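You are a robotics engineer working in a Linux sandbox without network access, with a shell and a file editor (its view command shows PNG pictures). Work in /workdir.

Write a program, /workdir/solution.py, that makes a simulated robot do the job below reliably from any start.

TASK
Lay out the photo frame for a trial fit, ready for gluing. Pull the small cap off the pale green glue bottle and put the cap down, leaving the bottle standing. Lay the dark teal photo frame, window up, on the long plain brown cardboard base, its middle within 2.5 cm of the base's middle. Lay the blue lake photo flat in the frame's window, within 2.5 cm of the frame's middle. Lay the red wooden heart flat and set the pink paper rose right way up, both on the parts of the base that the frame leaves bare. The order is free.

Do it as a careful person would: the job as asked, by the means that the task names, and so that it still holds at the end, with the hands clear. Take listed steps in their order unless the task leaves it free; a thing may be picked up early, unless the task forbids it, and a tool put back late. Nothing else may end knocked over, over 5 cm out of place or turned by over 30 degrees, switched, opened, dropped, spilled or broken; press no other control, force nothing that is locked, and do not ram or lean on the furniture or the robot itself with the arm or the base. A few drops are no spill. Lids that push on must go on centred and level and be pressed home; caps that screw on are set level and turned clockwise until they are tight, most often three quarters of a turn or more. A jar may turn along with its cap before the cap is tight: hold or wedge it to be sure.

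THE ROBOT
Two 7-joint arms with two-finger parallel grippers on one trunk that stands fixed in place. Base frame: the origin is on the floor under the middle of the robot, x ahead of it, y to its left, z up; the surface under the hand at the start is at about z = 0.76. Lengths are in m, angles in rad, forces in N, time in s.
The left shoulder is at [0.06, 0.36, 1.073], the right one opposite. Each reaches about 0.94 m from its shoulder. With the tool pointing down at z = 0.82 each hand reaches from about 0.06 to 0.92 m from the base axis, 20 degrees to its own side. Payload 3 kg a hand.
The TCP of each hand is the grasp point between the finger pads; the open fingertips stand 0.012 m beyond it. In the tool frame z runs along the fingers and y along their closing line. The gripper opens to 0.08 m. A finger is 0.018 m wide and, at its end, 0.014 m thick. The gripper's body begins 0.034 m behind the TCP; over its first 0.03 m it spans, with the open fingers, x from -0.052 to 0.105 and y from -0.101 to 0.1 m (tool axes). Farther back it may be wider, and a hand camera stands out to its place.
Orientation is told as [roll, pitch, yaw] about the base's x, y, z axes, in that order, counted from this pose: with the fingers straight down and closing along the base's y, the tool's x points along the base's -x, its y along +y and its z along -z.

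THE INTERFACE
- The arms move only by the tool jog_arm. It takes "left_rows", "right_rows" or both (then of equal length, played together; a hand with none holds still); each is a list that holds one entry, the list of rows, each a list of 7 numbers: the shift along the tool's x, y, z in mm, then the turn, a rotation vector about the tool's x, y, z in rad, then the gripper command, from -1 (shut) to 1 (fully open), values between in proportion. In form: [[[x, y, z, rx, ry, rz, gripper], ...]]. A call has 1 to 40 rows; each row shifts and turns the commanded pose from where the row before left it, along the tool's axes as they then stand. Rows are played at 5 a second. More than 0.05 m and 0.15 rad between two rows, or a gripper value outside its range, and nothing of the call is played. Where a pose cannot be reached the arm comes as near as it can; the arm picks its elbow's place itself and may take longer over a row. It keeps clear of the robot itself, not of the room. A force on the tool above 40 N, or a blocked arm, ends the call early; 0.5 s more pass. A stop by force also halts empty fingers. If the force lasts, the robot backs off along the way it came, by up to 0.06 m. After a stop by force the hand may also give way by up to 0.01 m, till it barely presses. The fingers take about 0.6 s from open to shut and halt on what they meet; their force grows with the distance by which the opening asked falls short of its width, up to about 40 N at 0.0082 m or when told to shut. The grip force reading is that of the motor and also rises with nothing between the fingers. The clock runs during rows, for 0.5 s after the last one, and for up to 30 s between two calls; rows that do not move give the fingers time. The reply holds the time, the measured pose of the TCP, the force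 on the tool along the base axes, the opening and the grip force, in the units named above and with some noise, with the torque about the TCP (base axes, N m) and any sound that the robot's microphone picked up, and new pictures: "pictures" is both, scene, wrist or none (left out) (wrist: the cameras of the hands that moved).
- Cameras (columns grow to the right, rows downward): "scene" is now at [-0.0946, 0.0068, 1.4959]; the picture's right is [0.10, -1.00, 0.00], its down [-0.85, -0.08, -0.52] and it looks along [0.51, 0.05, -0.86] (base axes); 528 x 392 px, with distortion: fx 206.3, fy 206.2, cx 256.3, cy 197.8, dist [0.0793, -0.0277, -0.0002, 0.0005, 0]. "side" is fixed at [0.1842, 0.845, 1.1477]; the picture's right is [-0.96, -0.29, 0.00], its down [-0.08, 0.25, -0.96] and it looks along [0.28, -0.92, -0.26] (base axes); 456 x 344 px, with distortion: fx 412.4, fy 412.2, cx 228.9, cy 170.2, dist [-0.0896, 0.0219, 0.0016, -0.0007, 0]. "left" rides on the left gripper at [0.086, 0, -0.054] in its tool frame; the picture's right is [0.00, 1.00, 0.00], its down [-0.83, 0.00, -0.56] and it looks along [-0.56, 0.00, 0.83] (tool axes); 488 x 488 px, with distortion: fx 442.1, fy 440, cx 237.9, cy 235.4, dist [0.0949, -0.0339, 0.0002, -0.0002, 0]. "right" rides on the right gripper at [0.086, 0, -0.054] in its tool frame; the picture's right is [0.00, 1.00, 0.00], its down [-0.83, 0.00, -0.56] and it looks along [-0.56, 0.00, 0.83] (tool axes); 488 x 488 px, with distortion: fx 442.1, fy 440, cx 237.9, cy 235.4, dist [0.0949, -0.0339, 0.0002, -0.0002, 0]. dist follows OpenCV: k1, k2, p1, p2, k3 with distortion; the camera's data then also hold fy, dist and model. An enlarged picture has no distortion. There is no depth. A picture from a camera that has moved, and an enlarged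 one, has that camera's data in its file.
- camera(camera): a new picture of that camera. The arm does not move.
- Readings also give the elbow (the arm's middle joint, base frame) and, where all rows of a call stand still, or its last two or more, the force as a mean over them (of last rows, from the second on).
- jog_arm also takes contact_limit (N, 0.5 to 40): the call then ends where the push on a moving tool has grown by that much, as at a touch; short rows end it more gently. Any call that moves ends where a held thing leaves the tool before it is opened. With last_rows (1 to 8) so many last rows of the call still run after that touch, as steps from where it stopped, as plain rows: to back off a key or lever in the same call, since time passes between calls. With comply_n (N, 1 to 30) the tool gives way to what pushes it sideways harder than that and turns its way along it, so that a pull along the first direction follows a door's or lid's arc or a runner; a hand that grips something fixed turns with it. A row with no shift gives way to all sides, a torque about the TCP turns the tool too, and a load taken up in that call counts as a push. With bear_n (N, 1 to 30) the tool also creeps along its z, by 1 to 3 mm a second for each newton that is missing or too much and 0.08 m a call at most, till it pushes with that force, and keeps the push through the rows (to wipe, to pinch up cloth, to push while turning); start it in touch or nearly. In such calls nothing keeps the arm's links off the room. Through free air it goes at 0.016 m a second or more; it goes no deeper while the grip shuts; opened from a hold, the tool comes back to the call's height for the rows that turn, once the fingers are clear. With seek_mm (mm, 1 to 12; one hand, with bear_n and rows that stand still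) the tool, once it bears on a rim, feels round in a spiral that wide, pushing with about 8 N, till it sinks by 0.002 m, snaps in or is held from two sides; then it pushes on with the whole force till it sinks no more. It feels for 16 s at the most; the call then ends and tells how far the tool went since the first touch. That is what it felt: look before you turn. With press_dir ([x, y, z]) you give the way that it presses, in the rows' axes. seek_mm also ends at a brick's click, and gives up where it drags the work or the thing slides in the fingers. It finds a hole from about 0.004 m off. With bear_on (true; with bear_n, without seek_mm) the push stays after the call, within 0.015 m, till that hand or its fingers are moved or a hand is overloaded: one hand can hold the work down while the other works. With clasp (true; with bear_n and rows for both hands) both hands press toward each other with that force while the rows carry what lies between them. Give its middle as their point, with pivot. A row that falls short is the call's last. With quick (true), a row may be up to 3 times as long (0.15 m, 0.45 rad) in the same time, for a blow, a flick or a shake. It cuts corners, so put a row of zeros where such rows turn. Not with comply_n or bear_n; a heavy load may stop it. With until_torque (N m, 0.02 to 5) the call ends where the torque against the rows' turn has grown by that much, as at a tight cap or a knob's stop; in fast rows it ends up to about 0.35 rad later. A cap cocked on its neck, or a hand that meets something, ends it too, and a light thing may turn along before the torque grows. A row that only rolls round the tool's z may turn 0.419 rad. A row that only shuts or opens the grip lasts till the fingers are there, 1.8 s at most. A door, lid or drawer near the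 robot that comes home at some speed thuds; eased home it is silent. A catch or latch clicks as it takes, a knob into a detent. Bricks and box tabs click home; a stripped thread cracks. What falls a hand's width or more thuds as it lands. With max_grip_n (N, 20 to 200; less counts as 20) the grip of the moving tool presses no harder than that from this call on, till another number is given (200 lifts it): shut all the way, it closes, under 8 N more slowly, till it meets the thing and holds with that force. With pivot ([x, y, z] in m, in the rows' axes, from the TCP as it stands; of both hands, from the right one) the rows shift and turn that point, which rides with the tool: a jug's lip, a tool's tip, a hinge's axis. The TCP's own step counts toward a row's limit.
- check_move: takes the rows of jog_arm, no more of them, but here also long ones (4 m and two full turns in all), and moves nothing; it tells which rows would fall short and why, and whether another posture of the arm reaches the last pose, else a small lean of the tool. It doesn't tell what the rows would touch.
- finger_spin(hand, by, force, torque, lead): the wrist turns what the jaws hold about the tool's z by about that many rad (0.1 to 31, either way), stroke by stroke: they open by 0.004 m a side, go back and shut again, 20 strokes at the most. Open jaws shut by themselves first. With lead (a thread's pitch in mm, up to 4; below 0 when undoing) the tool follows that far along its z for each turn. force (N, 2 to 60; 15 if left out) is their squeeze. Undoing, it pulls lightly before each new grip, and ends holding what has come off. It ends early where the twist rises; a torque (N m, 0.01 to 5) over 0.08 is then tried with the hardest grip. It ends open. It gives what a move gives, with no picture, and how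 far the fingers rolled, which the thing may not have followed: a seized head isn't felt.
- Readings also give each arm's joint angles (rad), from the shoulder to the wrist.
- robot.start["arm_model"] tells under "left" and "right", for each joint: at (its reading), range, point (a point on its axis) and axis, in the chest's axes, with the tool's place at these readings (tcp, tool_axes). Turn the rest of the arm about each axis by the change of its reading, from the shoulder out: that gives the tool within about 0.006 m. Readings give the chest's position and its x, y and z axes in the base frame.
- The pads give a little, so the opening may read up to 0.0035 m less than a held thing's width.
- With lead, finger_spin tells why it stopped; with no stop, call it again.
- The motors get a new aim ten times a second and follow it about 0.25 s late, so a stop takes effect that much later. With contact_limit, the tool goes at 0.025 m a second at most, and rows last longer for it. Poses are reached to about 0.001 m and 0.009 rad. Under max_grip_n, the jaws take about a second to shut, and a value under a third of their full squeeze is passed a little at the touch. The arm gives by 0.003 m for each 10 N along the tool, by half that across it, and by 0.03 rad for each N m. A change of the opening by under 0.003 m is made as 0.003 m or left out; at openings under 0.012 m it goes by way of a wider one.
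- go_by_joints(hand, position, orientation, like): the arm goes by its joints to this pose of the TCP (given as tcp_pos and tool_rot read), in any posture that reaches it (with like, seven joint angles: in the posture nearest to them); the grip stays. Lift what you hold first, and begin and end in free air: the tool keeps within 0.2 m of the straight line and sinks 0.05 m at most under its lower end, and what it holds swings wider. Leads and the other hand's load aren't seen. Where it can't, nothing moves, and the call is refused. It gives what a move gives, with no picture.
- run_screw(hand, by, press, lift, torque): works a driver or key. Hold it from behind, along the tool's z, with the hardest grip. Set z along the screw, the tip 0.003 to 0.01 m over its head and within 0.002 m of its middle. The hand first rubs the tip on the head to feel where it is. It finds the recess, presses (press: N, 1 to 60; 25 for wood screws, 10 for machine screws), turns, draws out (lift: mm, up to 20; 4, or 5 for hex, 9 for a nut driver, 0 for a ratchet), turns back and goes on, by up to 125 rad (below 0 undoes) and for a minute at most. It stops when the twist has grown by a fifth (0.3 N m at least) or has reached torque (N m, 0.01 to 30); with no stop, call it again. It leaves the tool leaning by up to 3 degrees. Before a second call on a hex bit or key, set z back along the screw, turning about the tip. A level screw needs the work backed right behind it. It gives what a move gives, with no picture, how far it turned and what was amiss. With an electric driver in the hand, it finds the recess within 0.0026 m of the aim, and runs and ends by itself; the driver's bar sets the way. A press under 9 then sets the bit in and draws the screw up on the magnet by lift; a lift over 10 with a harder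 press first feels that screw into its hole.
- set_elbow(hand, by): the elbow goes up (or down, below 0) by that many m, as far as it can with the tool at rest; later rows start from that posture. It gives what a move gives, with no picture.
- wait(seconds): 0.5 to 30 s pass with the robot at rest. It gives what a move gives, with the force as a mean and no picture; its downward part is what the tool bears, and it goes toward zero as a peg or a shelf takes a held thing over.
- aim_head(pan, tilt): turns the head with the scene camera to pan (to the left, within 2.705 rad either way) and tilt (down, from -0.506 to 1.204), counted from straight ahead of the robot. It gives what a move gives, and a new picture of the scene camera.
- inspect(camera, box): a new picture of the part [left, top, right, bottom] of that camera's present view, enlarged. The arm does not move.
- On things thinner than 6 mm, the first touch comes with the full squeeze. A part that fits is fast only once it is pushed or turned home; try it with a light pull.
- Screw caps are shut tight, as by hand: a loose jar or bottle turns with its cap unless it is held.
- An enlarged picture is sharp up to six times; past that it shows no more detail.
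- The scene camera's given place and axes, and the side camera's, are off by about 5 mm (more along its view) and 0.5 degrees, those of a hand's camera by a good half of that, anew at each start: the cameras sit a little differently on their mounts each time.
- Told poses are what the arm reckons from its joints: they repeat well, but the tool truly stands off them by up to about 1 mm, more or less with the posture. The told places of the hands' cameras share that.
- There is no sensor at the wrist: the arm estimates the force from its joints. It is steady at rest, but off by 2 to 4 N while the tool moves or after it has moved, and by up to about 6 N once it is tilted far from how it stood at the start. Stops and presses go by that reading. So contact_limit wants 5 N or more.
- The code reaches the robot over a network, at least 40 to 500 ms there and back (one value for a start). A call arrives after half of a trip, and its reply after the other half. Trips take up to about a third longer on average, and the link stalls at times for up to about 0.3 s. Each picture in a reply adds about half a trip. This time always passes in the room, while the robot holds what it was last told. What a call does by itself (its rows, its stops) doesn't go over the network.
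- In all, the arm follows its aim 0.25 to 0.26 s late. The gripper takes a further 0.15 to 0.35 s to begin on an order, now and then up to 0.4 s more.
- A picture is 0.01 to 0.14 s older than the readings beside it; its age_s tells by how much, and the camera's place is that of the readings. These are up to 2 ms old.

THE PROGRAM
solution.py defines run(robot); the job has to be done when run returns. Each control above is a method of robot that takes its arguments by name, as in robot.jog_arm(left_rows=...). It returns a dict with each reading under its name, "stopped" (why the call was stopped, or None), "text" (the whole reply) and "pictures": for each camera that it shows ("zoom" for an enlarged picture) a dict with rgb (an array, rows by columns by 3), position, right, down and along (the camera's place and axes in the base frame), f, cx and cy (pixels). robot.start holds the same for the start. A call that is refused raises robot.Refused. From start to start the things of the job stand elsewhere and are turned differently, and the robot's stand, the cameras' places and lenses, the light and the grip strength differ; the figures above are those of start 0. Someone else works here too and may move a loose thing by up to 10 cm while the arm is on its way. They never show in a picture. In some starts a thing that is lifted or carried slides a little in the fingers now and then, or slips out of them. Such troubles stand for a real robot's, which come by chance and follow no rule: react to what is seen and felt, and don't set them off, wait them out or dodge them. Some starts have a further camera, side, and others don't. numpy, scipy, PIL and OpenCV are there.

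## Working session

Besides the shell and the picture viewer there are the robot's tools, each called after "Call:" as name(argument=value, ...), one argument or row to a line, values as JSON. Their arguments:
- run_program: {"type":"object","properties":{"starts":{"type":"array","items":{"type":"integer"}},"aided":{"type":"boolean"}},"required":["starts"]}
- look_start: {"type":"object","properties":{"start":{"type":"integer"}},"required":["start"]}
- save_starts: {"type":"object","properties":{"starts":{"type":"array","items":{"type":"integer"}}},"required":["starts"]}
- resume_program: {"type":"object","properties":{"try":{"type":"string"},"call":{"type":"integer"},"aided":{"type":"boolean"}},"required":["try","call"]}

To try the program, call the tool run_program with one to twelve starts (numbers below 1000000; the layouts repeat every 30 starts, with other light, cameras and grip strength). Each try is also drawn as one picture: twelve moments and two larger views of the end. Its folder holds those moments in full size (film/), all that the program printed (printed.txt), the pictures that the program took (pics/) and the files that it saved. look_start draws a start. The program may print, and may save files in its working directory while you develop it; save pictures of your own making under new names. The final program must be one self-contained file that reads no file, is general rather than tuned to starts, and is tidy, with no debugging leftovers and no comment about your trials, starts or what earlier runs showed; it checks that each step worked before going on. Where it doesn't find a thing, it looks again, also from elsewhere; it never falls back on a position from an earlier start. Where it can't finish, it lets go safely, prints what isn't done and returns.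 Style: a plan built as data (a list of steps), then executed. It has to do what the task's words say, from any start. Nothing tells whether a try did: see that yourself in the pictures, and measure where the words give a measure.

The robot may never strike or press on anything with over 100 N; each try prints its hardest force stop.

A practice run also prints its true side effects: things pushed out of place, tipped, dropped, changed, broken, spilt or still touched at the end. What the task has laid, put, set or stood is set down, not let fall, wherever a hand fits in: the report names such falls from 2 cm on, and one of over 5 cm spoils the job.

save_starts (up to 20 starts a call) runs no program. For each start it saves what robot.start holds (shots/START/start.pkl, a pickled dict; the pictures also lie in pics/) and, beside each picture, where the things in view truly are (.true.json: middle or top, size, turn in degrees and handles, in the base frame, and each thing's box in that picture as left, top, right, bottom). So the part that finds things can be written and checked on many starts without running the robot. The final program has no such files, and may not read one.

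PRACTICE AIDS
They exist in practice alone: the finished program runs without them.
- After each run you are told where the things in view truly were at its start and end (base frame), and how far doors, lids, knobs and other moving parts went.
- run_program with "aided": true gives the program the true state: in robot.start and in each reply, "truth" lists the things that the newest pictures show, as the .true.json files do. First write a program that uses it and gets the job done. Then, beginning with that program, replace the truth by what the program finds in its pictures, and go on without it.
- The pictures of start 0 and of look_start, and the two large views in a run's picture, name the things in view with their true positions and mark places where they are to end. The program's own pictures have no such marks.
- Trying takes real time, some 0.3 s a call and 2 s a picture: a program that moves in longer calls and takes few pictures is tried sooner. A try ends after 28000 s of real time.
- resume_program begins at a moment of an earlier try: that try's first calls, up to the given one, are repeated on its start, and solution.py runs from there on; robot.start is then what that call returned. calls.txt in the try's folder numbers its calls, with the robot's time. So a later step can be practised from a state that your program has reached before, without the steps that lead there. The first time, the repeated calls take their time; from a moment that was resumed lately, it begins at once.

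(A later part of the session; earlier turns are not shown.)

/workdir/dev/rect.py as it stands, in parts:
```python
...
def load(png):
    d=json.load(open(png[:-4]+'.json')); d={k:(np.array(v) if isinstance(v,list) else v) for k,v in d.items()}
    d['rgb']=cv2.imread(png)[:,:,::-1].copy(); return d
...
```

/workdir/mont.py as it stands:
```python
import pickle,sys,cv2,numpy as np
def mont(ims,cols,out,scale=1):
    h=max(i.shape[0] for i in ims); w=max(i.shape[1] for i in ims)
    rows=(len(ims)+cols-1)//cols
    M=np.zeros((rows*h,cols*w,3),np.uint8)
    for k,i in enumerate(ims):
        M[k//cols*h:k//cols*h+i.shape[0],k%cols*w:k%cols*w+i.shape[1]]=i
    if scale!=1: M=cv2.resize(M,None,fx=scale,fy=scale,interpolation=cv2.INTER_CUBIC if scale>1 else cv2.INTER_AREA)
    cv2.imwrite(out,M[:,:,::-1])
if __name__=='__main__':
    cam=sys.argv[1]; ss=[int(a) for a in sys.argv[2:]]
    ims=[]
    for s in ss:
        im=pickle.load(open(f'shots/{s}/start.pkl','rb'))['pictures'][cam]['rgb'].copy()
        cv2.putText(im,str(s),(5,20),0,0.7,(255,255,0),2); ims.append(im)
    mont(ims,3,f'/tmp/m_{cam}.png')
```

View /tmp/m.png

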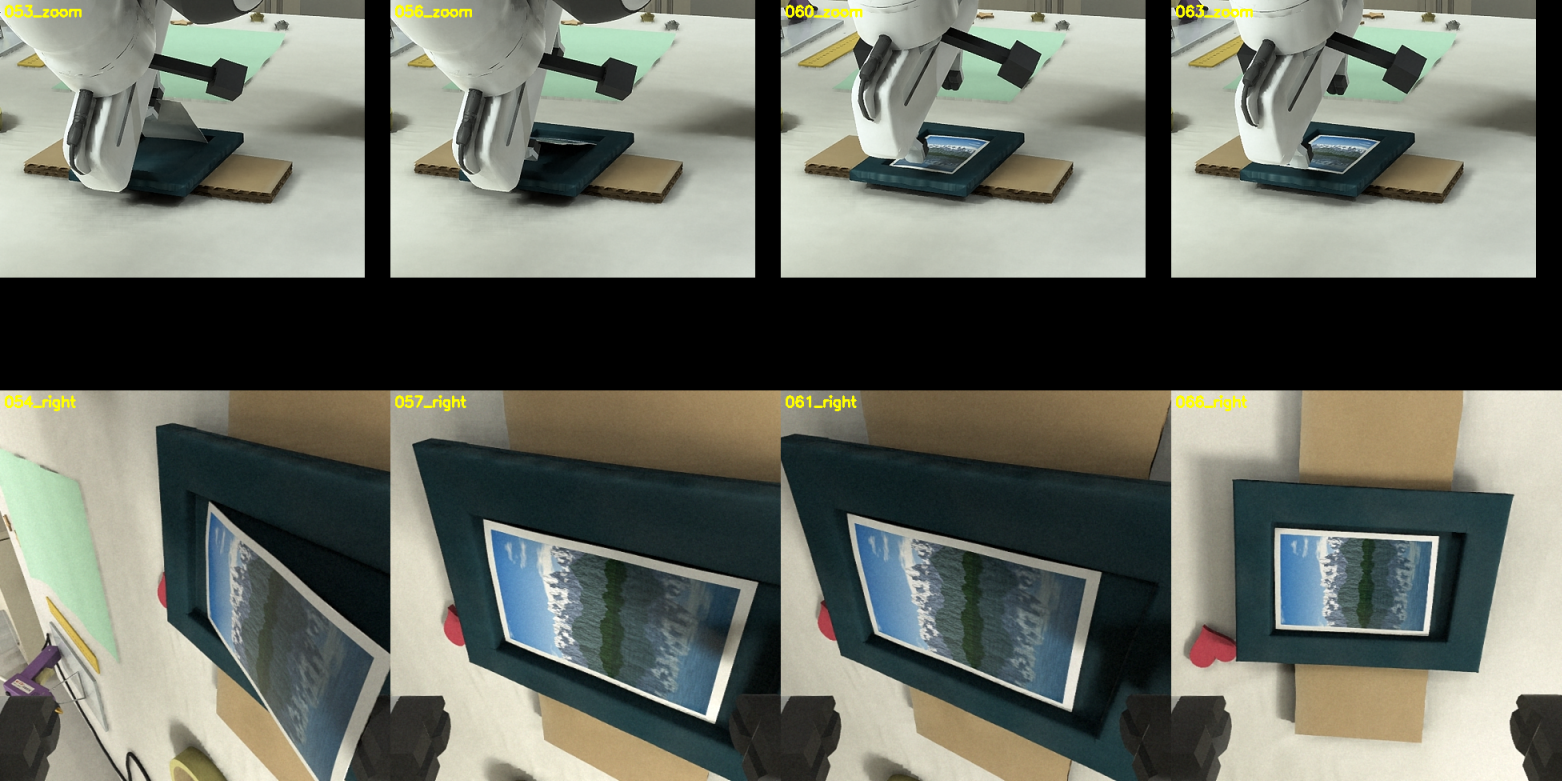

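```bash
cd /workdir; ls; ls dev runs; cat dev/xlib.py dev/p.py dev/kin0.py dev/rect.py
```

```text
dev
mont.py
pics
runs
shots
solution.py
start0
tab.py
dev:
e1.py
e2.py
e3.py
e4.py
e5.py
e6.py
e7.py
e8.py
kin0.py
mk.sh
mm.py
p.py
rect.py
xlib.py

runs:
003_start0
004_start0
005_start0
006_start0
007_start0
008_start0
009_start0
010_start0
import numpy as np, cv2, time, pickle
from scipy.spatial.transform import Rotation as Rot
R0=np.diag([-1.,1.,-1.])
def rpy2R(r): return Rot.from_euler('xyz',r).as_matrix()@R0
def R2rpy(R): return Rot.from_matrix(R@R0.T).as_euler('xyz')
def rv(v): return Rot.from_rotvec(v).as_matrix()
def Rz(a): return rv([0,0,a])
def unit(v): v=np.asarray(v,float); return v/np.linalg.norm(v)
def frame_zy(z,y):
    z=unit(z); y=np.asarray(y,float); y=unit(y-z*(y@z)); return np.column_stack([np.cross(y,z),y,z])
D=np.radians
class X:
    def __init__(s,robot):
        s.r=robot; s.last=robot.start
        s.grip={h:(1.0 if robot.start[h+'_opening']>0.078 else robot.start[h+'_opening']/0.04-1) for h in('left','right')}
        s.truth={}
        s.note(robot.start)
    def note(s,rep):
        if 'left_tcp_pos' in rep: s.last=rep
        tr=rep.get('truth')
        if tr:
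            if isinstance(tr,dict): tr=tr.get('things',tr)
            for t in tr:
                if 'centre' in t: s.truth[t['name']]=t
        return rep
    def pose(s,h): return np.array(s.last[h+'_tcp_pos']),rpy2R(s.last[h+'_tool_rot'])
    def rows(s,h,way,step=0.04,turn=0.13,grip=None):
        p,R=s.pose(h); out=[]; g=s.grip[h] if grip is None else grip
        for p1,R1 in way:
            p1=p if p1 is None else np.array(p1,float); R1=R if R1 is None else R1
            w=Rot.from_matrix(R.T@R1).as_rotvec()
            n=int(max(1,np.ceil(np.linalg.norm(p1-p)/step),np.ceil(np.linalg.norm(w)/turn)))
            d=(p1-p)/n
            for k in range(n):
                out.append([*(1000*R.T@d),*(w/n),g]); R=R@rv(w/n)
            p,R=p1,R1
        return [[float(v) for v in r] for r in out]
    def go(s,h,p=None,R=None,grip=None,step=0.04,turn=0.13,way=None,still=0,v=True,**kw):
        if grip is not None: s.grip[h]=grip
        way=way or [(p,R)]
        rows=s.rows(h,way,step,turn)+[[0,0,0,0,0,0,s.grip[h]]]*still
        pics=kw.pop('pictures',None)
        while rows:
            k=dict(kw)
            if len(rows)<=40 and pics: k['pictures']=pics
            rep=s.note(s.r.jog_arm(**{h+'_rows':[rows[:40]]},**k)); rows=rows[40:]
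            if rep['stopped']: break
        if v: s.show(h,rep,way[-1][0])
        return rep
    def show(s,h,rep,want=None):
        print(f"t={rep['t']} {h} p={rep[h+'_tcp_pos']} rot={rep[h+'_tool_rot']} F={rep[h+'_contact_force']} op={rep[h+'_opening']} gf={rep[h+'_grip_force']} stop={rep['stopped']}", '' if want is None else 'err '+str(np.round(1000*(np.array(rep[h+'_tcp_pos'])-want),1)))
    def jaw(s,h,width,n=1,**kw):
        s.grip[h]=float(np.clip(width/0.04-1,-1,1))
        rep=s.note(s.r.jog_arm(**{h+'_rows':[[[0,0,0,0,0,0,s.grip[h]]]*n]},**kw)); s.show(h,rep); return rep
    def cam(s,c): return s.note(s.r.camera(camera=c))['pictures'][c]
    def zoom(s,c,pic,P,half):
        u,v=project(pic,np.array([P]))[0]; H,W=pic['rgb'].shape[:2]
        b=[int(max(0,u-half)),int(max(0,v-half*H/W)),int(min(W,u+half)),int(min(H,v+half*H/W))]
        return s.note(s.r.inspect(camera=c,box=b))['pictures']['zoom']
def project(pic,P):
    d=np.asarray(P,float)-pic['position']
    z=d@pic['along']; x=d@pic['right']/z; y=d@pic['down']/z
    k=pic.get('dist')
    if k is not None:
        r2=x*x+y*y; g=1+k[0]*r2+k[1]*r2**2+k[4]*r2**3
        x,y=x*g+2*k[2]*x*y+k[3]*(r2+2*x*x), y*g+k[2]*(r2+2*y*y)+2*k[3]*x*y
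    return np.stack([pic['cx']+pic['f']*x,pic['cy']+pic.get('fy',pic['f'])*y],-1)
CAM_P=np.array([0.086,0,-0.054]); CAM_A=unit([-0.5625,0,0.8268])
def view_pose(P,dist,R):
    return np.array(P)-R@(CAM_P+CAM_A*dist)
def tilt(th,psi=0,s=1):
    d=np.array([np.cos(psi),np.sin(psi),0]); z=np.cos(th)*d-np.sin(th)*np.array([0,0,1.]); n=np.sin(th)*d+np.cos(th)*np.array([0,0,1.])
    return frame_zy(z,-s*n),z,n,d
def corners(x): return np.array(x.truth['lake photo']['own_corners'])
def pc(x,tag=''): print(tag,'near',corners(x)[:2].tolist(),'far',corners(x)[2:].tolist(),x.truth['lake photo']['lies_open'])
def redrag(x,h,endx):
    c=corners(x); m=c.mean(0); e=c[2]-c[1]; a=np.arctan2(e[1],e[0]); R=rpy2R([0,0,a]); V=rpy2R([0,0,0])
    q=m+0.012*unit(e)
    x.go(h,x.pose(h)[0]+[0,0,0.03],v=False)
    x.go(h,[q[0],q[1],0.81],R,grip=-0.4,v=False); x.go(h,[q[0],q[1],0.777],R,step=0.015,v=False)
    x.go(h,[q[0],q[1],0.765],step=0.001,contact_limit=5,v=False)
    x.go(h,[endx+0.0485+0.012,0,x.pose(h)[0][2]],V,step=0.005,bear_n=5,v=False)
    x.go(h,x.pose(h)[0]+[0,0,0.05],step=0.01,pictures='wrist',v=False); pc(x,'redrag')
def seq(x,h,steps,**kw):
    p,R=x.pose(h); rows=[]
    for p1,R1,w in steps:
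        g=float(np.clip(w/0.04-1,-1,1))
        rows.append([*(1000*R.T@(p1-p)),*Rot.from_matrix(R.T@R1).as_rotvec(),g]); p,R=p1,R1
    x.grip[h]=g
    rep=x.note(x.r.jog_arm(**{h+'_rows':[[[float(v) for v in r] for r in rows]]},**kw)); x.show(h,rep,p); return rep
def st(tip,th,psi,w,s=1):
    R,z,n,d=tilt(th,psi,s); return (np.array(tip)+n*max(w,0)/2-0.012*z,R,w)
UP=np.array([0,0,1.])
from xlib import *
st=pickle.load(open('../shots/0/start.pkl','rb'))
class K:
    def __init__(s,m):
        s.at=np.array(m['at']); s.lo,s.hi=np.array(m['range']).T; s.pt=np.array(m['point'])+[0,0,1.073]; s.ax=np.array([unit(a) for a in m['axis']]); s.tcp=np.array(m['tcp'])+[0,0,1.073]; s.R=np.array(m['tool_axes']).T
    def fk(s,q):
        R=np.eye(3); t=np.zeros(3); P=[];A=[]
        for i in range(7):
            P.append(R@s.pt[i]+t); A.append(R@s.ax[i])
            r=rv(s.ax[i]*(q[i]-s.at[i])); t=t+R@(s.pt[i]-r@s.pt[i]); R=R@r
        p=R@s.tcp+t; P=np.array(P); A=np.array(A)
        return p,R@s.R,np.vstack([np.cross(A,p-P).T,A.T])
    def track(s,q,p1,R1,n=30,home=None,k=0):
        q=np.array(q,float); p0,R0_,_=s.fk(q); w=Rot.from_matrix(R0_.T@R1).as_rotvec()
        for a in np.linspace(0,1,n+1)[1:]:
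            for it in range(3):
                p,R,J=s.fk(q); e=np.r_[p0+(p1-p0)*a-p,Rot.from_matrix(R0_@rv(w*a)@R.T).as_rotvec()]
                q+=np.linalg.pinv(J)@e
        return q
if __name__=='__main__':
    np.set_printoptions(precision=3,suppress=True,linewidth=150)
    for h,q0,q1,p,R in pickle.load(open('../runs/009_start0/log.pkl','rb')):
        k=K(st['arm_model'][h]); q=k.track(q0,p,R)
        print(h,np.array(q1),'d',q-q1,'fkerr',np.round(1000*(k.fk(q1)[0]-p),1))
import sys,json,pickle,cv2,numpy as np
from xlib import *
sys.path.insert(0,'/workdir')
from mont import mont
def load(png):
    d=json.load(open(png[:-4]+'.json')); d={k:(np.array(v) if isinstance(v,list) else v) for k,v in d.items()}
    d['rgb']=cv2.imread(png)[:,:,::-1].copy(); return d
def ortho(pic,x0,x1,y0,y1,z,res,grid=None):
    xs=np.arange(x1,x0,-res); ys=np.arange(y1,y0,-res)
    Xg,Yg=np.meshgrid(xs,ys,indexing='ij')
    uv=project(pic,np.stack([Xg,Yg,np.full_like(Xg,z)],-1)).astype(np.float32)
    im=cv2.remap(pic['rgb'],uv[...,0],uv[...,1],cv2.INTER_LINEAR)
    if grid:
        for x in np.arange(np.ceil(x0/grid)*grid,x1,grid):
            r=int(round((x1-x)/res)); cv2.line(im,(0,r),(12,r),(255,0,0),1); cv2.putText(im,f'{x:.2f}',(14,r+4),0,0.35,(255,0,0),1)
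            im[min(r,len(im)-1),::6]=(255,0,0)
        for y in np.arange(np.ceil(y0/grid)*grid,y1,grid):
            c=int(round((y1-y)/res)); cv2.putText(im,f'{y:.2f}',(c-12,12),0,0.35,(255,0,0),1); im[::6,min(c,im.shape[1]-1)]=(255,0,0)
    return im
if __name__=='__main__':
    ims=[]
    for s in (0,23,5,24):
        p=pickle.load(open(f'../shots/{s}/start.pkl','rb'))['pictures']['scene']
        ims.append(ortho(p,-0.05,1.1,-0.6,0.6,0.76 if s!=24 else 0.74,0.002,0.1))
    p=load('../runs/003_start0/pics/012_right.png')
    ims.append(ortho(p,0.37,0.56,-0.03,0.11,0.77,0.0003,0.02))
    p=load('../runs/003_start0/pics/018_right.png')
    ims.append(ortho(p,0.41,0.68,-0.32,-0.02,0.77,0.0005,0.02))
    mont(ims,3,'/tmp/m.png')
```

```bash
cd /workdir; cat dev/e4.py dev/e6.py dev/e8.py; cat tab.py; python3 tab.py | head -50
```

```text
def run(robot):
    x=X(robot); T=x.truth; h='right'
    def snap(P,half=45):
        sd=x.cam('side'); x.zoom('side',sd,P,half); pc(x)
    for deg in (50,45):
        th=D(deg); R,z,n,d=tilt(th)
        tcp=lambda tip,w: np.array(tip)+n*w/2-0.012*z
        e=corners(x)[:2].mean(0)
        tip=np.array([e[0]+0.016*np.cos(th)-0.004,e[1],0.759-0.016*np.sin(th)])
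        x.go(h,tcp(tip,0.08)-0.07*z,R,grip=1)
        print(deg,robot.check_move(right_rows=[x.rows(h,[(tcp(tip,0.08),R)],step=0.01)])['text'])
        x.go(h,tcp(tip,0.08),R,step=0.01)
        x.go(h,tcp(tip+[0.004,0,0],0.08),R,step=0.002,pictures='wrist'); pc(x)
        for dz in (0.005,0.012,0.025):
            x.go(h,tcp(tip+[0.004,0,dz],0.08),R,step=0.003,pictures='wrist'); pc(x,dz)
        snap(tip)
        x.go(h,tcp(tip+[0.0,0,0.002],0.08),R,step=0.005); x.go(h,tcp(tip+[-0.008,0,0.002],0.08)-0.06*z,R,step=0.01,pictures='wrist');pc(x)
        redrag(x,h,0.19)
def run(robot):
    x=X(robot); T=x.truth; h='right'
    def snap(P,half=45):
        sd=x.cam('side'); x.zoom('side',sd,P,half); pc(x)
    L=0.097; dep=0.017
    c=corners(x); e=c[:2].mean(0); f=c[2:].mean(0); psi=np.arctan2(*(f-e)[[1,0]]); d=np.array([np.cos(psi),np.sin(psi),0]); f[2]=0.76
    def tip(f,d,phi,th,dep=dep,push=0):
        end=f-d*(L*np.cos(phi)-push)+UP*L*np.sin(phi)
        return end+dep*(d*np.cos(th)-UP*np.sin(th))
    th=D(49)
    p,R,_=st(tip(f,d,0,th,push=-0.004),th,psi,0.08)
    x.go(h,p-0.07*R[:,2],R,grip=1,max_grip_n=200)
    x.go(h,p,R,step=0.01)
    print(x.last['right_joint angles'])
    S=[st(tip(f,d,0,th,push=0.0),th,psi,0.08)]
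    for k in np.linspace(0,1,6)[1:]:
        t=th+(D(40)-th)*k
        S.append(st(tip(f,d,D(14)*k,t,push=0.002*k),t,psi,0.08))
    S+=[(S[-1][0],S[-1][1],0)]*4
    seq(x,h,S,pictures='wrist'); snap(e+[0,0,0.03])
    p,R=x.pose(h)
    x.go(h,p+[0.03,0,0.05],R,step=0.01,pictures='wrist')
    p,R=x.pose(h); print('in hand',np.round((corners(x)-p)@R,4).tolist())
    print(x.last['right_joint angles'])
    for psi in (86,-94,-4,40,-45,176):
        R=tilt(D(40),D(psi))[0]
        r=robot.check_move(right_rows=[x.rows(h,[([0.54,-0.186,0.9]-0.04*R[:,2],R),([0.54,-0.186,0.83]-0.04*R[:,2],R)],step=1,turn=1)])
        print(psi,r['text'])
    R=tilt(D(40),D(86))[0]
    for k in range(2):
        x.go(h,[0.54,-0.186,0.9-0.05*k]-0.04*R[:,2],R);print(x.last['right_joint angles'],x.last['right_elbow'])
    print(x.last['text'])
def run(robot):
    x=X(robot); T=x.truth; h='right'; x.grip[h]=-1
    def snap(P,half=45):
        sd=x.cam('side'); x.zoom('side',sd,P,half); pc(x)
    x.cam('scene')
    L=0.097; dep=0.014
    def tip(f,d,phi,th,dep=dep,push=0):
        end=f-d*(L*np.cos(phi)-push)+UP*L*np.sin(phi)
        return end+dep*(d*np.cos(th)-UP*np.sin(th))
    fr=T['photo frame']
    psi=D(fr['yaw']-90); d=np.array([np.cos(psi),np.sin(psi),0])
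    f=np.array(fr['centre'])+d*(L/2+0.001); f[2]=0.7745
    t=D(38); tp=tip(f,d,t+D(2),t)
    p,R,_=st(tp,t,psi,0)
    x.go(h,way=[(x.pose(h)[0]+[0,0,0.01],None),(p+[0,0,0.03],R)],pictures='wrist'); pc(x)
    x.go(h,p,R,step=0.005,pictures='wrist'); snap(f,60)
    S=[(p,R,0.08)]*4
    seq(x,h,S,pictures='wrist'); snap(f,60)
    p,R=x.pose(h); tp=p+0.012*R[:,2]-0.04*tilt(t,psi)[2]; print('tip',tp)
    end=f-d*(L-0.002)+UP*0.018
    S=[st(tp+(end-tp)*k,t+(D(62)-t)*k,psi,0.08) for k in np.linspace(0,1,11)[1:]]
    seq(x,h,S,pictures='wrist'); snap(f,60)
    S=[st(end-d*0.012*k,D(62),psi,0.08) for k in np.linspace(0,1,4)[1:]]
    seq(x,h,S,pictures='wrist'); snap(f,60)
    x.go(h,x.pose(h)[0]+[0,0,0.06],step=0.01)
    R=rpy2R([0,D(20),0]); x.go(h,view_pose(fr['centre'],0.22,R),R,pictures='wrist'); pc(x); print(T['photo frame'],T['lake photo']['centre'])
import json,pickle,glob
import numpy as np
for s in range(40):
    th={}
    for c in ['scene','left','right','side']:
        try: d=json.load(open(f'shots/{s}/pics/000_{c}.true.json'))
        except: continue
        for t in d['things']:
            if 'centre' in t: th.setdefault(t['name'],t)
    st=pickle.load(open(f'shots/{s}/start.pkl','rb'))
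    print('==',s,list(st['pictures']),st['left_tcp_pos'],st['right_tcp_pos'],st['head pan, tilt'],st['chest position'], st['pictures']['scene']['rgb'].shape, st['pictures']['scene']['f'],st['pictures']['left']['rgb'].shape, st['pictures']['left']['f'])
    for n in ['glue bottle','glue bottle cap','photo frame','cardboard base','lake photo','wooden heart','rolled paper rose']:
        t=th.get(n)
        if t is None: print('   ',n,'MISSING'); continue
        if 'size' in t: print('   ',n,t['centre'],t['size'],t['yaw'],t['tilt'],t['foot_top_z'])
        else:
            c=np.array(t['own_corners']); e=c[2]-c[1]
            print('   ',n,t['centre'],np.round([np.linalg.norm(c[1]-c[0]),np.linalg.norm(e)],3),round(np.degrees(np.arctan2(e[1],e[0]))),t['top_z'])
    if s<3 or s==30: print('    others',[(n,t['centre']) for n,t in th.items()])
== 0 ['scene', 'right', 'left', 'side'] [0.6296, 0.2819, 1.0747] [0.5343, -0.2419, 1.0892] [0.098, 1.028] [0.0001, -0.0001, 1.073] (392, 528, 3) 206.3 (488, 488, 3) 442.1
    glue bottle [0.503, 0.26, 0.824] [0.039, 0.039, 0.128] 53.0 0 [0.76, 0.888]
    glue bottle cap [0.503, 0.26, 0.88] [0.015, 0.015, 0.023] 53.0 0 [0.869, 0.892]
    photo frame [0.464, 0.041, 0.765] [0.113, 0.157, 0.01] -90.0 0 [0.76, 0.77]
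    cardboard base [0.542, -0.185, 0.765] [0.106, 0.238, 0.01] 91.0 0 [0.76, 0.77]
    lake photo [0.6, -0.06, 0.761] [0.064 0.097] 7 0.762
    wooden heart [0.588, -0.29, 0.762] [0.032, 0.029, 0.004] -76.0 0 [0.76, 0.764]
    rolled paper rose [0.339, -0.341, 0.766] [0.025, 0.024, 0.012] -109.0 0 [0.76, 0.772]
    others [('glue bottle', [0.503, 0.26, 0.824]), ('photo frame', [0.464, 0.041, 0.765]), ('lake photo', [0.6, -0.06, 0.761]), ('wooden heart', [0.588, -0.29, 0.762]), ('cardboard base', [0.542, -0.185, 0.765]), ('rolled paper rose', [0.339, -0.341, 0.766]), ('glue bottle cap', [0.503, 0.26, 0.88]), ('cardboard dress cut-out', [0.655, 0.235, 0.762]), ('cardboard strut', [0.7, 0.31, 0.762]), ('marked backing board', [0.71, 0.435, 0.762]), ('poppies photo', [0.575, 0.46, 0.762]), ('glue brush', [0.816, 0.343, 0.765]), ('paint brush', [0.854, 0.373, 0.765]), ('glue pot lid', [0.915, 0.2, 0.807]), ('masking tape roll', [0.78, -0.25, 0.769])]
== 1 ['scene', 'right', 'left', 'side'] [0.6007, 0.1749, 1.0793] [0.5827, -0.3271, 1.0729] [-0.113, 0.75] [0.0001, 0.0001, 1.0729] (392, 528, 3) 203.6 (488, 488, 3) 442.1
    glue bottle [0.726, 0.083, 0.824] [0.039, 0.039, 0.128] 149.0 0 [0.76, 0.888]
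    glue bottle cap [0.726, 0.083, 0.88] [0.015, 0.015, 0.023] 149.0 0 [0.869, 0.892]
    photo frame [0.363, -0.037, 0.765] [0.113, 0.157, 0.01] -90.0 0 [0.76, 0.77]
    cardboard base [0.504, -0.296, 0.765] [0.106, 0.238, 0.01] 177.0 0 [0.76, 0.77]
    lake photo [0.6, -0.06, 0.761] [0.064 0.097] 7 0.762
    wooden heart [0.678, -0.354, 0.762] [0.032, 0.029, 0.004] -167.0 0 [0.76, 0.764]
    rolled paper rose [0.412, -0.364, 0.766] [0.025, 0.024, 0.012] 61.0 0 [0.76, 0.772]
    others [('glue bottle', [0.726, 0.083, 0.824]), ('photo frame', [0.363, -0.037, 0.765]), ('lake photo', [0.6, -0.06, 0.761]), ('wooden heart', [0.678, -0.354, 0.762]), ('cardboard base', [0.504, -0.296, 0.765]), ('rolled paper rose', [0.412, -0.364, 0.766]), ('glue bottle cap', [0.726, 0.083, 0.88]), ('cardboard dress cut-out', [0.655, 0.235, 0.762]), ('cardboard strut', [0.7, 0.31, 0.762]), ('masking tape roll', [0.78, -0.25, 0.769]), ('green paper sheet', [0.65, -0.568, 0.762]), ('glue brush', [0.816, 0.343, 0.765]), ('glue pot lid', [0.915, 0.2, 0.807]), ('marked backing board', [0.71, 0.435, 0.762]), ('poppies photo', [0.575, 0.46, 0.762])]
== 2 ['scene', 'right', 'left', 'side'] [0.589, 0.1763, 1.1275] [0.5731, -0.3066, 1.0276] [-0.192, 0.74] [-0.0, 0.0001, 1.0731] (392, 528, 3) 228.3 (488, 488, 3) 442.1
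    glue bottle [0.859, 0.038, 0.824] [0.039, 0.039, 0.128] -29.0 0 [0.76, 0.888]
    glue bottle cap [0.859, 0.038, 0.88] [0.015, 0.015, 0.023] -29.0 0 [0.869, 0.892]
    photo frame [0.469, 0.002, 0.765] [0.113, 0.157, 0.01] -90.0 0 [0.76, 0.77]
    cardboard base [0.644, -0.194, 0.765] [0.106, 0.238, 0.01] -168.0 0 [0.76, 0.77]
    lake photo [0.75, -0.01, 0.761] [0.064 0.097] 7 0.762
    wooden heart [0.817, -0.244, 0.762] [0.032, 0.029, 0.004] -131.0 0 [0.76, 0.764]
    rolled paper rose [0.549, -0.397, 0.766] [0.025, 0.024, 0.012] 6.0 0 [0.76, 0.772]
    others [('glue bottle', [0.859, 0.038, 0.824]), ('photo frame', [0.469, 0.002, 0.765]), ('lake photo', [0.75, -0.01, 0.761]), ('wooden heart', [0.817, -0.244, 0.762]), ('cardboard base', [0.644, -0.194, 0.765]), ('rolled paper rose', [0.549, -0.397, 0.766]), ('glue bottle cap', [0.859, 0.038, 0.88]), ('green paper sheet', [0.8, -0.518, 0.762]), ('cardboard dress cut-out', [0.805, 0.285, 0.762])]
== 3 ['scene', 'right', 'left', 'side'] [0.5757, 0.1728, 1.0919] [0.5896, -0.3609, 1.03] [-0.225, 0.815] [0.0001, 0.0, 1.073] (392, 528, 3) 250.8 (488, 488, 3) 442.1
    glue bottle [0.661, 0.194, 0.824] [0.039, 0.039, 0.128] -39.0 0 [0.76, 0.888]
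    glue bottle cap [0.661, 0.194, 0.88] [0.015, 0.015, 0.023] -39.0 0 [0.869, 0.892]
    photo frame [0.508, -0.033, 0.765] [0.113, 0.157, 0.01] -90.0 0 [0.76, 0.77]
    cardboard base [0.629, -0.262, 0.765] [0.106, 0.238, 0.01] 0.0 0 [0.76, 0.77]
    lake photo [0.75, -0.11, 0.761] [0.064 0.097] 7 0.762
    wooden heart [0.841, -0.278, 0.762] [0.032, 0.029, 0.004] 83.0 0 [0.76, 0.764]
    rolled paper rose [0.594, -0.463, 0.766] [0.025, 0.024, 0.012] 120.0 0 [0.76, 0.772]
== 4 ['scene', 'right', 'left', 'side'] [0.4986, 0.248, 1.0383] [0.5812, -0.2748, 1.0727] [-0.136, 0.763] [0.0001, 0.0001, 1.073] (392, 528, 3) 227.7 (488, 488, 3) 442.1
    glue bottle [0.684, 0.081, 0.824] [0.039, 0.039, 0.128] 171.0 0 [0.76, 0.888]
    glue bottle cap [0.684, 0.081, 0.88] [0.015, 0.015, 0.023] 171.0 0 [0.869, 0.892]
    photo frame [0.56, 0.103, 0.765] [0.113, 0.157, 0.01] -90.0 0 [0.76, 0.77]
    cardboard base [0.682, -0.182, 0.765] [0.106, 0.238, 0.01] -142.0 0 [0.76, 0.77]
    lake photo [0.75, -0.01, 0.761] [0.064 0.097] 7 0.762
    wooden heart [0.872, -0.288, 0.762] [0.032, 0.029, 0.004] -4.0 0 [0.76, 0.764]
    rolled paper rose [0.517, -0.299, 0.766] [0.025, 0.024, 0.012] -150.0 0 [0.76, 0.772]
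== 5 ['scene', 'right', 'left', 'side'] [0.6136, 0.1682, 1.1125] [0.529, -0.2161, 1.0817] [0.042, 0.785] [-0.0002, -0.0001, 1.0729] (392, 528, 3) 238.9 (488, 488, 3) 442.1
    glue bottle [0.687, 0.16, 0.824] [0.039, 0.039, 0.128] 105.0 0 [0.76, 0.888]
    glue bottle cap [0.687, 0.16, 0.88] [0.015, 0.015, 0.023] 105.0 0 [0.869, 0.892]
    photo frame [0.513, -0.051, 0.765] [0.113, 0.157, 0.01] -90.0 0 [0.76, 0.77]
    cardboard base [0.708, -0.234, 0.765] [0.106, 0.238, 0.01] -71.0 0 [0.76, 0.77]
    lake photo [0.8, -0.06, 0.761] [0.064 0.097] 7 0.762
    wooden heart [0.831, -0.379, 0.762] [0.032, 0.029, 0.004] -63.0 0 [0.76, 0.764]Traceback (most recent call last):
  File "/workdir/tab.py", line 11, in <module>
    print('==',s,list(st['pictures']),st['left_tcp_pos'],st['right_tcp_pos'],st['head pan, tilt'],st['chest position'], st['pictures']['scene']['rgb'].shape, st['pictures']['scene']['f'],st['pictures']['left']['rgb'].shape, st['pictures']['left']['f'])
    ~~~~~^^^^^^^^^^^^^^^^^^^^^^^^^^^^^^^^^^^^^^^^^^^^^^^^^^^^^^^^^^^^^^^^^^^^^^^^^^^^^^^^^^^^^^^^^^^^^^^^^^^^^^^^^^^^^^^^^^^^^^^^^^^^^^^^^^^^^^^^^^^^^^^^^^^^^^^^^^^^^^^^^^^^^^^^^^^^^^^^^^^^^^^^^^^^^^^^^^^^^^^^^^^^^^^^^^^^^^^^^^^^^^^^^^^^^^^^^^^^^^^^^^^
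BrokenPipeError: [Errno 32] Broken pipe
```

View /workdir/start0/pics/000_scene.png

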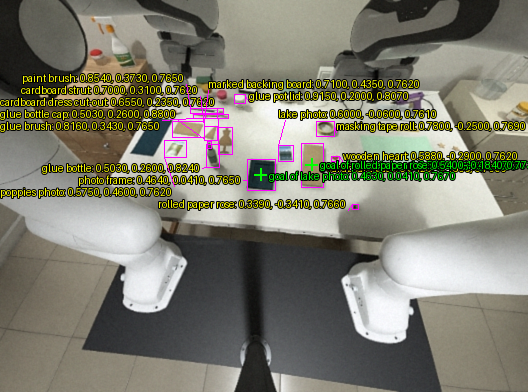

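```bash
cd /workdir; cat > dev/lay.py <<'EOF'
import json,pickle,numpy as np
def things(s):
    th={}
    for c in ['scene','left','right','side']:
        try: d=json.load(open(f'/workdir/shots/{s}/pics/000_{c}.true.json'))
        except: continue
        for t in d['things']:
            if 'centre' in t: th.setdefault(t['name'],t)
    return th
def start(s): return pickle.load(open(f'/workdir/shots/{s}/start.pkl','rb'))
if __name__=='__main__':
    for s in range(30):
        th=things(s); 
        try: th={**things(s+30),**th}
        except: pass
        o=f'{s:2d}'
        for n in ['glue bottle','photo frame','cardboard base','lake photo','wooden heart','rolled paper rose']:
            t=th.get(n)
            if not t: o+=' | -'; continue
            o+=' | %.3f %6.3f'%tuple(t['centre'][:2])
            if n in('cardboard base',): o+=' %4d'%((t['yaw']+90+90)%180-90)
        print(o)
    th=things(0)
    for n in ['glue bottle','photo frame','cardboard base','lake photo','wooden heart','rolled paper rose','glue bottle cap']: print(th[n])
    print(start(0)['arm_model']['left'])
EOF
python3 dev/lay.py
```

```text
 0 | 0.503  0.260 | 0.464  0.041 | 0.542 -0.185    1 | 0.600 -0.060 | 0.588 -0.290 | 0.339 -0.341
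 1 | 0.726  0.083 | 0.363 -0.037 | 0.504 -0.296   87 | 0.600 -0.060 | 0.678 -0.354 | 0.412 -0.364
 2 | 0.859  0.038 | 0.469  0.002 | 0.644 -0.194  -78 | 0.750 -0.010 | 0.817 -0.244 | 0.549 -0.397
 3 | 0.661  0.194 | 0.508 -0.033 | 0.629 -0.262  -90 | 0.750 -0.110 | 0.841 -0.278 | 0.594 -0.463
 4 | 0.684  0.081 | 0.560  0.103 | 0.682 -0.182  -52 | 0.750 -0.010 | 0.872 -0.288 | 0.517 -0.299
 5 | 0.687  0.160 | 0.513 -0.051 | 0.708 -0.234   19 | 0.800 -0.060 | 0.831 -0.379 | 0.538 -0.293
 6 | 0.759  0.309 | 0.507 -0.017 | 0.679 -0.212  -90 | 0.800 -0.060 | 0.853 -0.257 | 0.584 -0.239
 7 | 0.712  0.216 | 0.509 -0.041 | 0.691 -0.205   16 | 0.800 -0.060 | 0.804 -0.369 | 0.498 -0.252
 8 | 0.783  0.173 | 0.459  0.106 | 0.571 -0.178   -9 | 0.650 -0.010 | 0.744 -0.303 | 0.503 -0.311
 9 | 0.801  0.102 | 0.608 -0.005 | 0.629 -0.212  -90 | 0.750 -0.060 | 0.775 -0.251 | 0.516 -0.382
10 | 0.750  0.106 | 0.431 -0.006 | 0.629 -0.262  -90 | 0.750 -0.110 | 0.743 -0.282 | 0.581 -0.418
11 | 0.828 -0.009 | 0.412  0.051 | 0.579 -0.212  -90 | 0.700 -0.060 | 0.799 -0.239 | 0.483 -0.359
12 | 0.841  0.007 | 0.593 -0.071 | 0.629 -0.262  -90 | 0.750 -0.110 | 0.769 -0.423 | 0.414 -0.383
13 | 0.581  0.216 | 0.397  0.036 | 0.551 -0.202  -19 | 0.650 -0.010 | 0.747 -0.222 | 0.462 -0.346
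14 | 0.644  0.012 | 0.482 -0.029 | 0.596 -0.178   -6 | 0.700 -0.060 | 0.690 -0.288 | 0.443 -0.321
15 | 0.886  0.096 | 0.526  0.093 | 0.679 -0.212  -90 | 0.800 -0.060 | 0.851 -0.245 | 0.540 -0.276
16 | 0.752  0.312 | 0.445 -0.035 | 0.629 -0.212  -90 | 0.750 -0.060 | 0.790 -0.375 | 0.517 -0.373
17 | 0.915  0.103 | 0.598  0.041 | 0.683 -0.199   15 | 0.750 -0.060 | 0.804 -0.368 | 0.477 -0.321
18 | 0.751 -0.002 | 0.526 -0.134 | 0.679 -0.262  -90 | 0.800 -0.110 | 0.868 -0.371 | 0.533 -0.460
19 | 0.735  0.021 | 0.457 -0.134 | 0.629 -0.212  -90 | 0.750 -0.060 | 0.738 -0.297 | 0.476 -0.236
20 | 0.875  0.112 | 0.545  0.135 | 0.679 -0.162  -90 | 0.800 -0.010 | 0.815 -0.246 | 0.498 -0.261
21 | 0.780  0.310 | 0.621  0.070 | 0.700 -0.179  -12 | 0.800 -0.060 | 0.806 -0.292 | 0.496 -0.281
22 | 0.826  0.146 | 0.567 -0.024 | 0.723 -0.265  -52 | 0.800 -0.060 | 0.897 -0.309 | 0.605 -0.421
23 | 0.724  0.253 | 0.319 -0.048 | 0.479 -0.112  -90 | 0.600  0.040 | 0.647 -0.190 | 0.398 -0.316
24 | 0.793  0.116 | 0.346 -0.118 | 0.605 -0.214    3 | 0.650 -0.110 | 0.667 -0.411 | 0.382 -0.275
25 | 0.635  0.326 | 0.535  0.048 | 0.579 -0.212  -90 | 0.700 -0.060 | 0.700 -0.246 | 0.423 -0.299
26 | 0.626  0.062 | 0.462  0.047 | 0.540 -0.187    8 | 0.600 -0.060 | 0.658 -0.289 | 0.481 -0.379
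27 | 0.701  0.278 | 0.564  0.040 | 0.700 -0.211  -76 | 0.800 -0.010 | 0.839 -0.314 | 0.552 -0.310
28 | 0.679  0.364 | 0.548  0.079 | 0.629 -0.162  -90 | 0.750 -0.010 | 0.769 -0.197 | 0.539 -0.329
29 | 0.786  0.192 | 0.353  0.098 | 0.479 -0.112  -90 | 0.600  0.040 | 0.629 -0.232 | 0.424 -0.334
{'name': 'glue bottle', 'centre': [0.503, 0.26, 0.824], 'size': [0.039, 0.039, 0.128], 'yaw': 53.0, 'tilt': 0, 'foot_top_z': [0.76, 0.888], 'box': [206, 144, 219, 167]}
{'name': 'photo frame', 'centre': [0.464, 0.041, 0.765], 'size': [0.113, 0.157, 0.01], 'yaw': -90.0, 'tilt': 0, 'foot_top_z': [0.76, 0.77], 'box': [247, 159, 275, 190]}
{'name': 'cardboard base', 'centre': [0.542, -0.185, 0.765], 'size': [0.106, 0.238, 0.01], 'yaw': 91.0, 'tilt': 0, 'foot_top_z': [0.76, 0.77], 'box': [301, 143, 323, 187]}
{'name': 'lake photo', 'centre': [0.6, -0.06, 0.761], 'corners': [[0.652, -0.086, 0.76], [0.644, -0.023, 0.76], [0.548, -0.034, 0.76], [0.556, -0.098, 0.76]], 'top_z': 0.762, 'own_corners': [[0.548, -0.034, 0.76], [0.556, -0.098, 0.76], [0.652, -0.086, 0.76], [0.644, -0.023, 0.76]], 'lies_open': 1.0, 'box': [278, 145, 293, 161]}
{'name': 'wooden heart', 'centre': [0.588, -0.29, 0.762], 'size': [0.032, 0.029, 0.004], 'yaw': -76.0, 'tilt': 0, 'foot_top_z': [0.76, 0.764], 'box': [331, 156, 339, 161]}
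{'name': 'rolled paper rose', 'centre': [0.339, -0.341, 0.766], 'size': [0.025, 0.024, 0.012], 'yaw': -109.0, 'tilt': 0, 'foot_top_z': [0.76, 0.772], 'box': [352, 204, 358, 209]}
{'name': 'glue bottle cap', 'centre': [0.503, 0.26, 0.88], 'size': [0.015, 0.015, 0.023], 'yaw': 53.0, 'tilt': 0, 'foot_top_z': [0.869, 0.892], 'box': [207, 141, 211, 148]}
{'at': [0.08744, 0.07871, 0.04957, 1.96088, -0.00436, 1.10252, 0.13963], 'range': [[-2.86234, 2.86234], [-1.72788, 1.72788], [-2.86234, 2.86234], [0.10472, 3.03687], [-2.86234, 2.86234], [-0.57596, 3.12414], [-3.64774, 2.07694]], 'point': [[0.06, 0.36, 0.0], [0.06, 0.36, 0.0], [0.0848, 0.3578, 0.315], [0.1662, 0.3466, 0.3085], [0.5425, 0.2943, 0.2087], [0.5425, 0.2943, 0.2087], [0.6296, 0.2821, 0.1017]], 'axis': [[0.0, 0.0, -1.0], [0.0874, 0.9962, 0.0], [-0.0784, 0.0069, -0.9969], [0.1365, 0.9906, -0.0039], [-0.8836, 0.1236, 0.4517], [0.1384, 0.9904, -0.0001], [0.0003, 0.0, 1.0]], 'slides': [False, False, False, False, False, False, False], 'tcp': [0.6296, 0.2821, 0.0017], 'tool_axes': [[-1.0, -0.0007, 0.0003], [-0.0007, 1.0, 0.0], [-0.0003, 0.0, -1.0]]}
```

```bash
cd /workdir; ls runs/003_start0/pics | grep png | tr '\n' ' '; cat dev/mm.py; python3 dev/mm.py 4 0.75 'runs/003_start0/pics/0[01]*_right.png' 'runs/003_start0/pics/0[012]*_left.png' 'runs/003_start0/pics/*zoom*.png'
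```

```text
000_left.png 000_right.png 000_scene.png 000_side.png 001_right.png 002_zoom.png 003_right.png 005_zoom.png 006_side.png 007_zoom.png 008_zoom.png 009_zoom.png 010_zoom.png 012_right.png 014_right.png 015_right.png 017_zoom.png 018_right.png 018_scene.png 019_zoom.png import sys,cv2,glob,os,numpy as np
sys.path.insert(0,'/workdir')
from mont import mont
args=sys.argv[1:]
cols=int(args[0]); scale=float(args[1]); fs=[]
for a in args[2:]: fs+=sorted(glob.glob(a))
ims=[]
for f in fs:
    im=cv2.imread(f)[:,:,::-1].copy(); cv2.putText(im,os.path.basename(f)[:-4],(5,20),0,0.6,(255,255,0),2); ims.append(im)
mont(ims,cols,'/tmp/m.png',scale)
```

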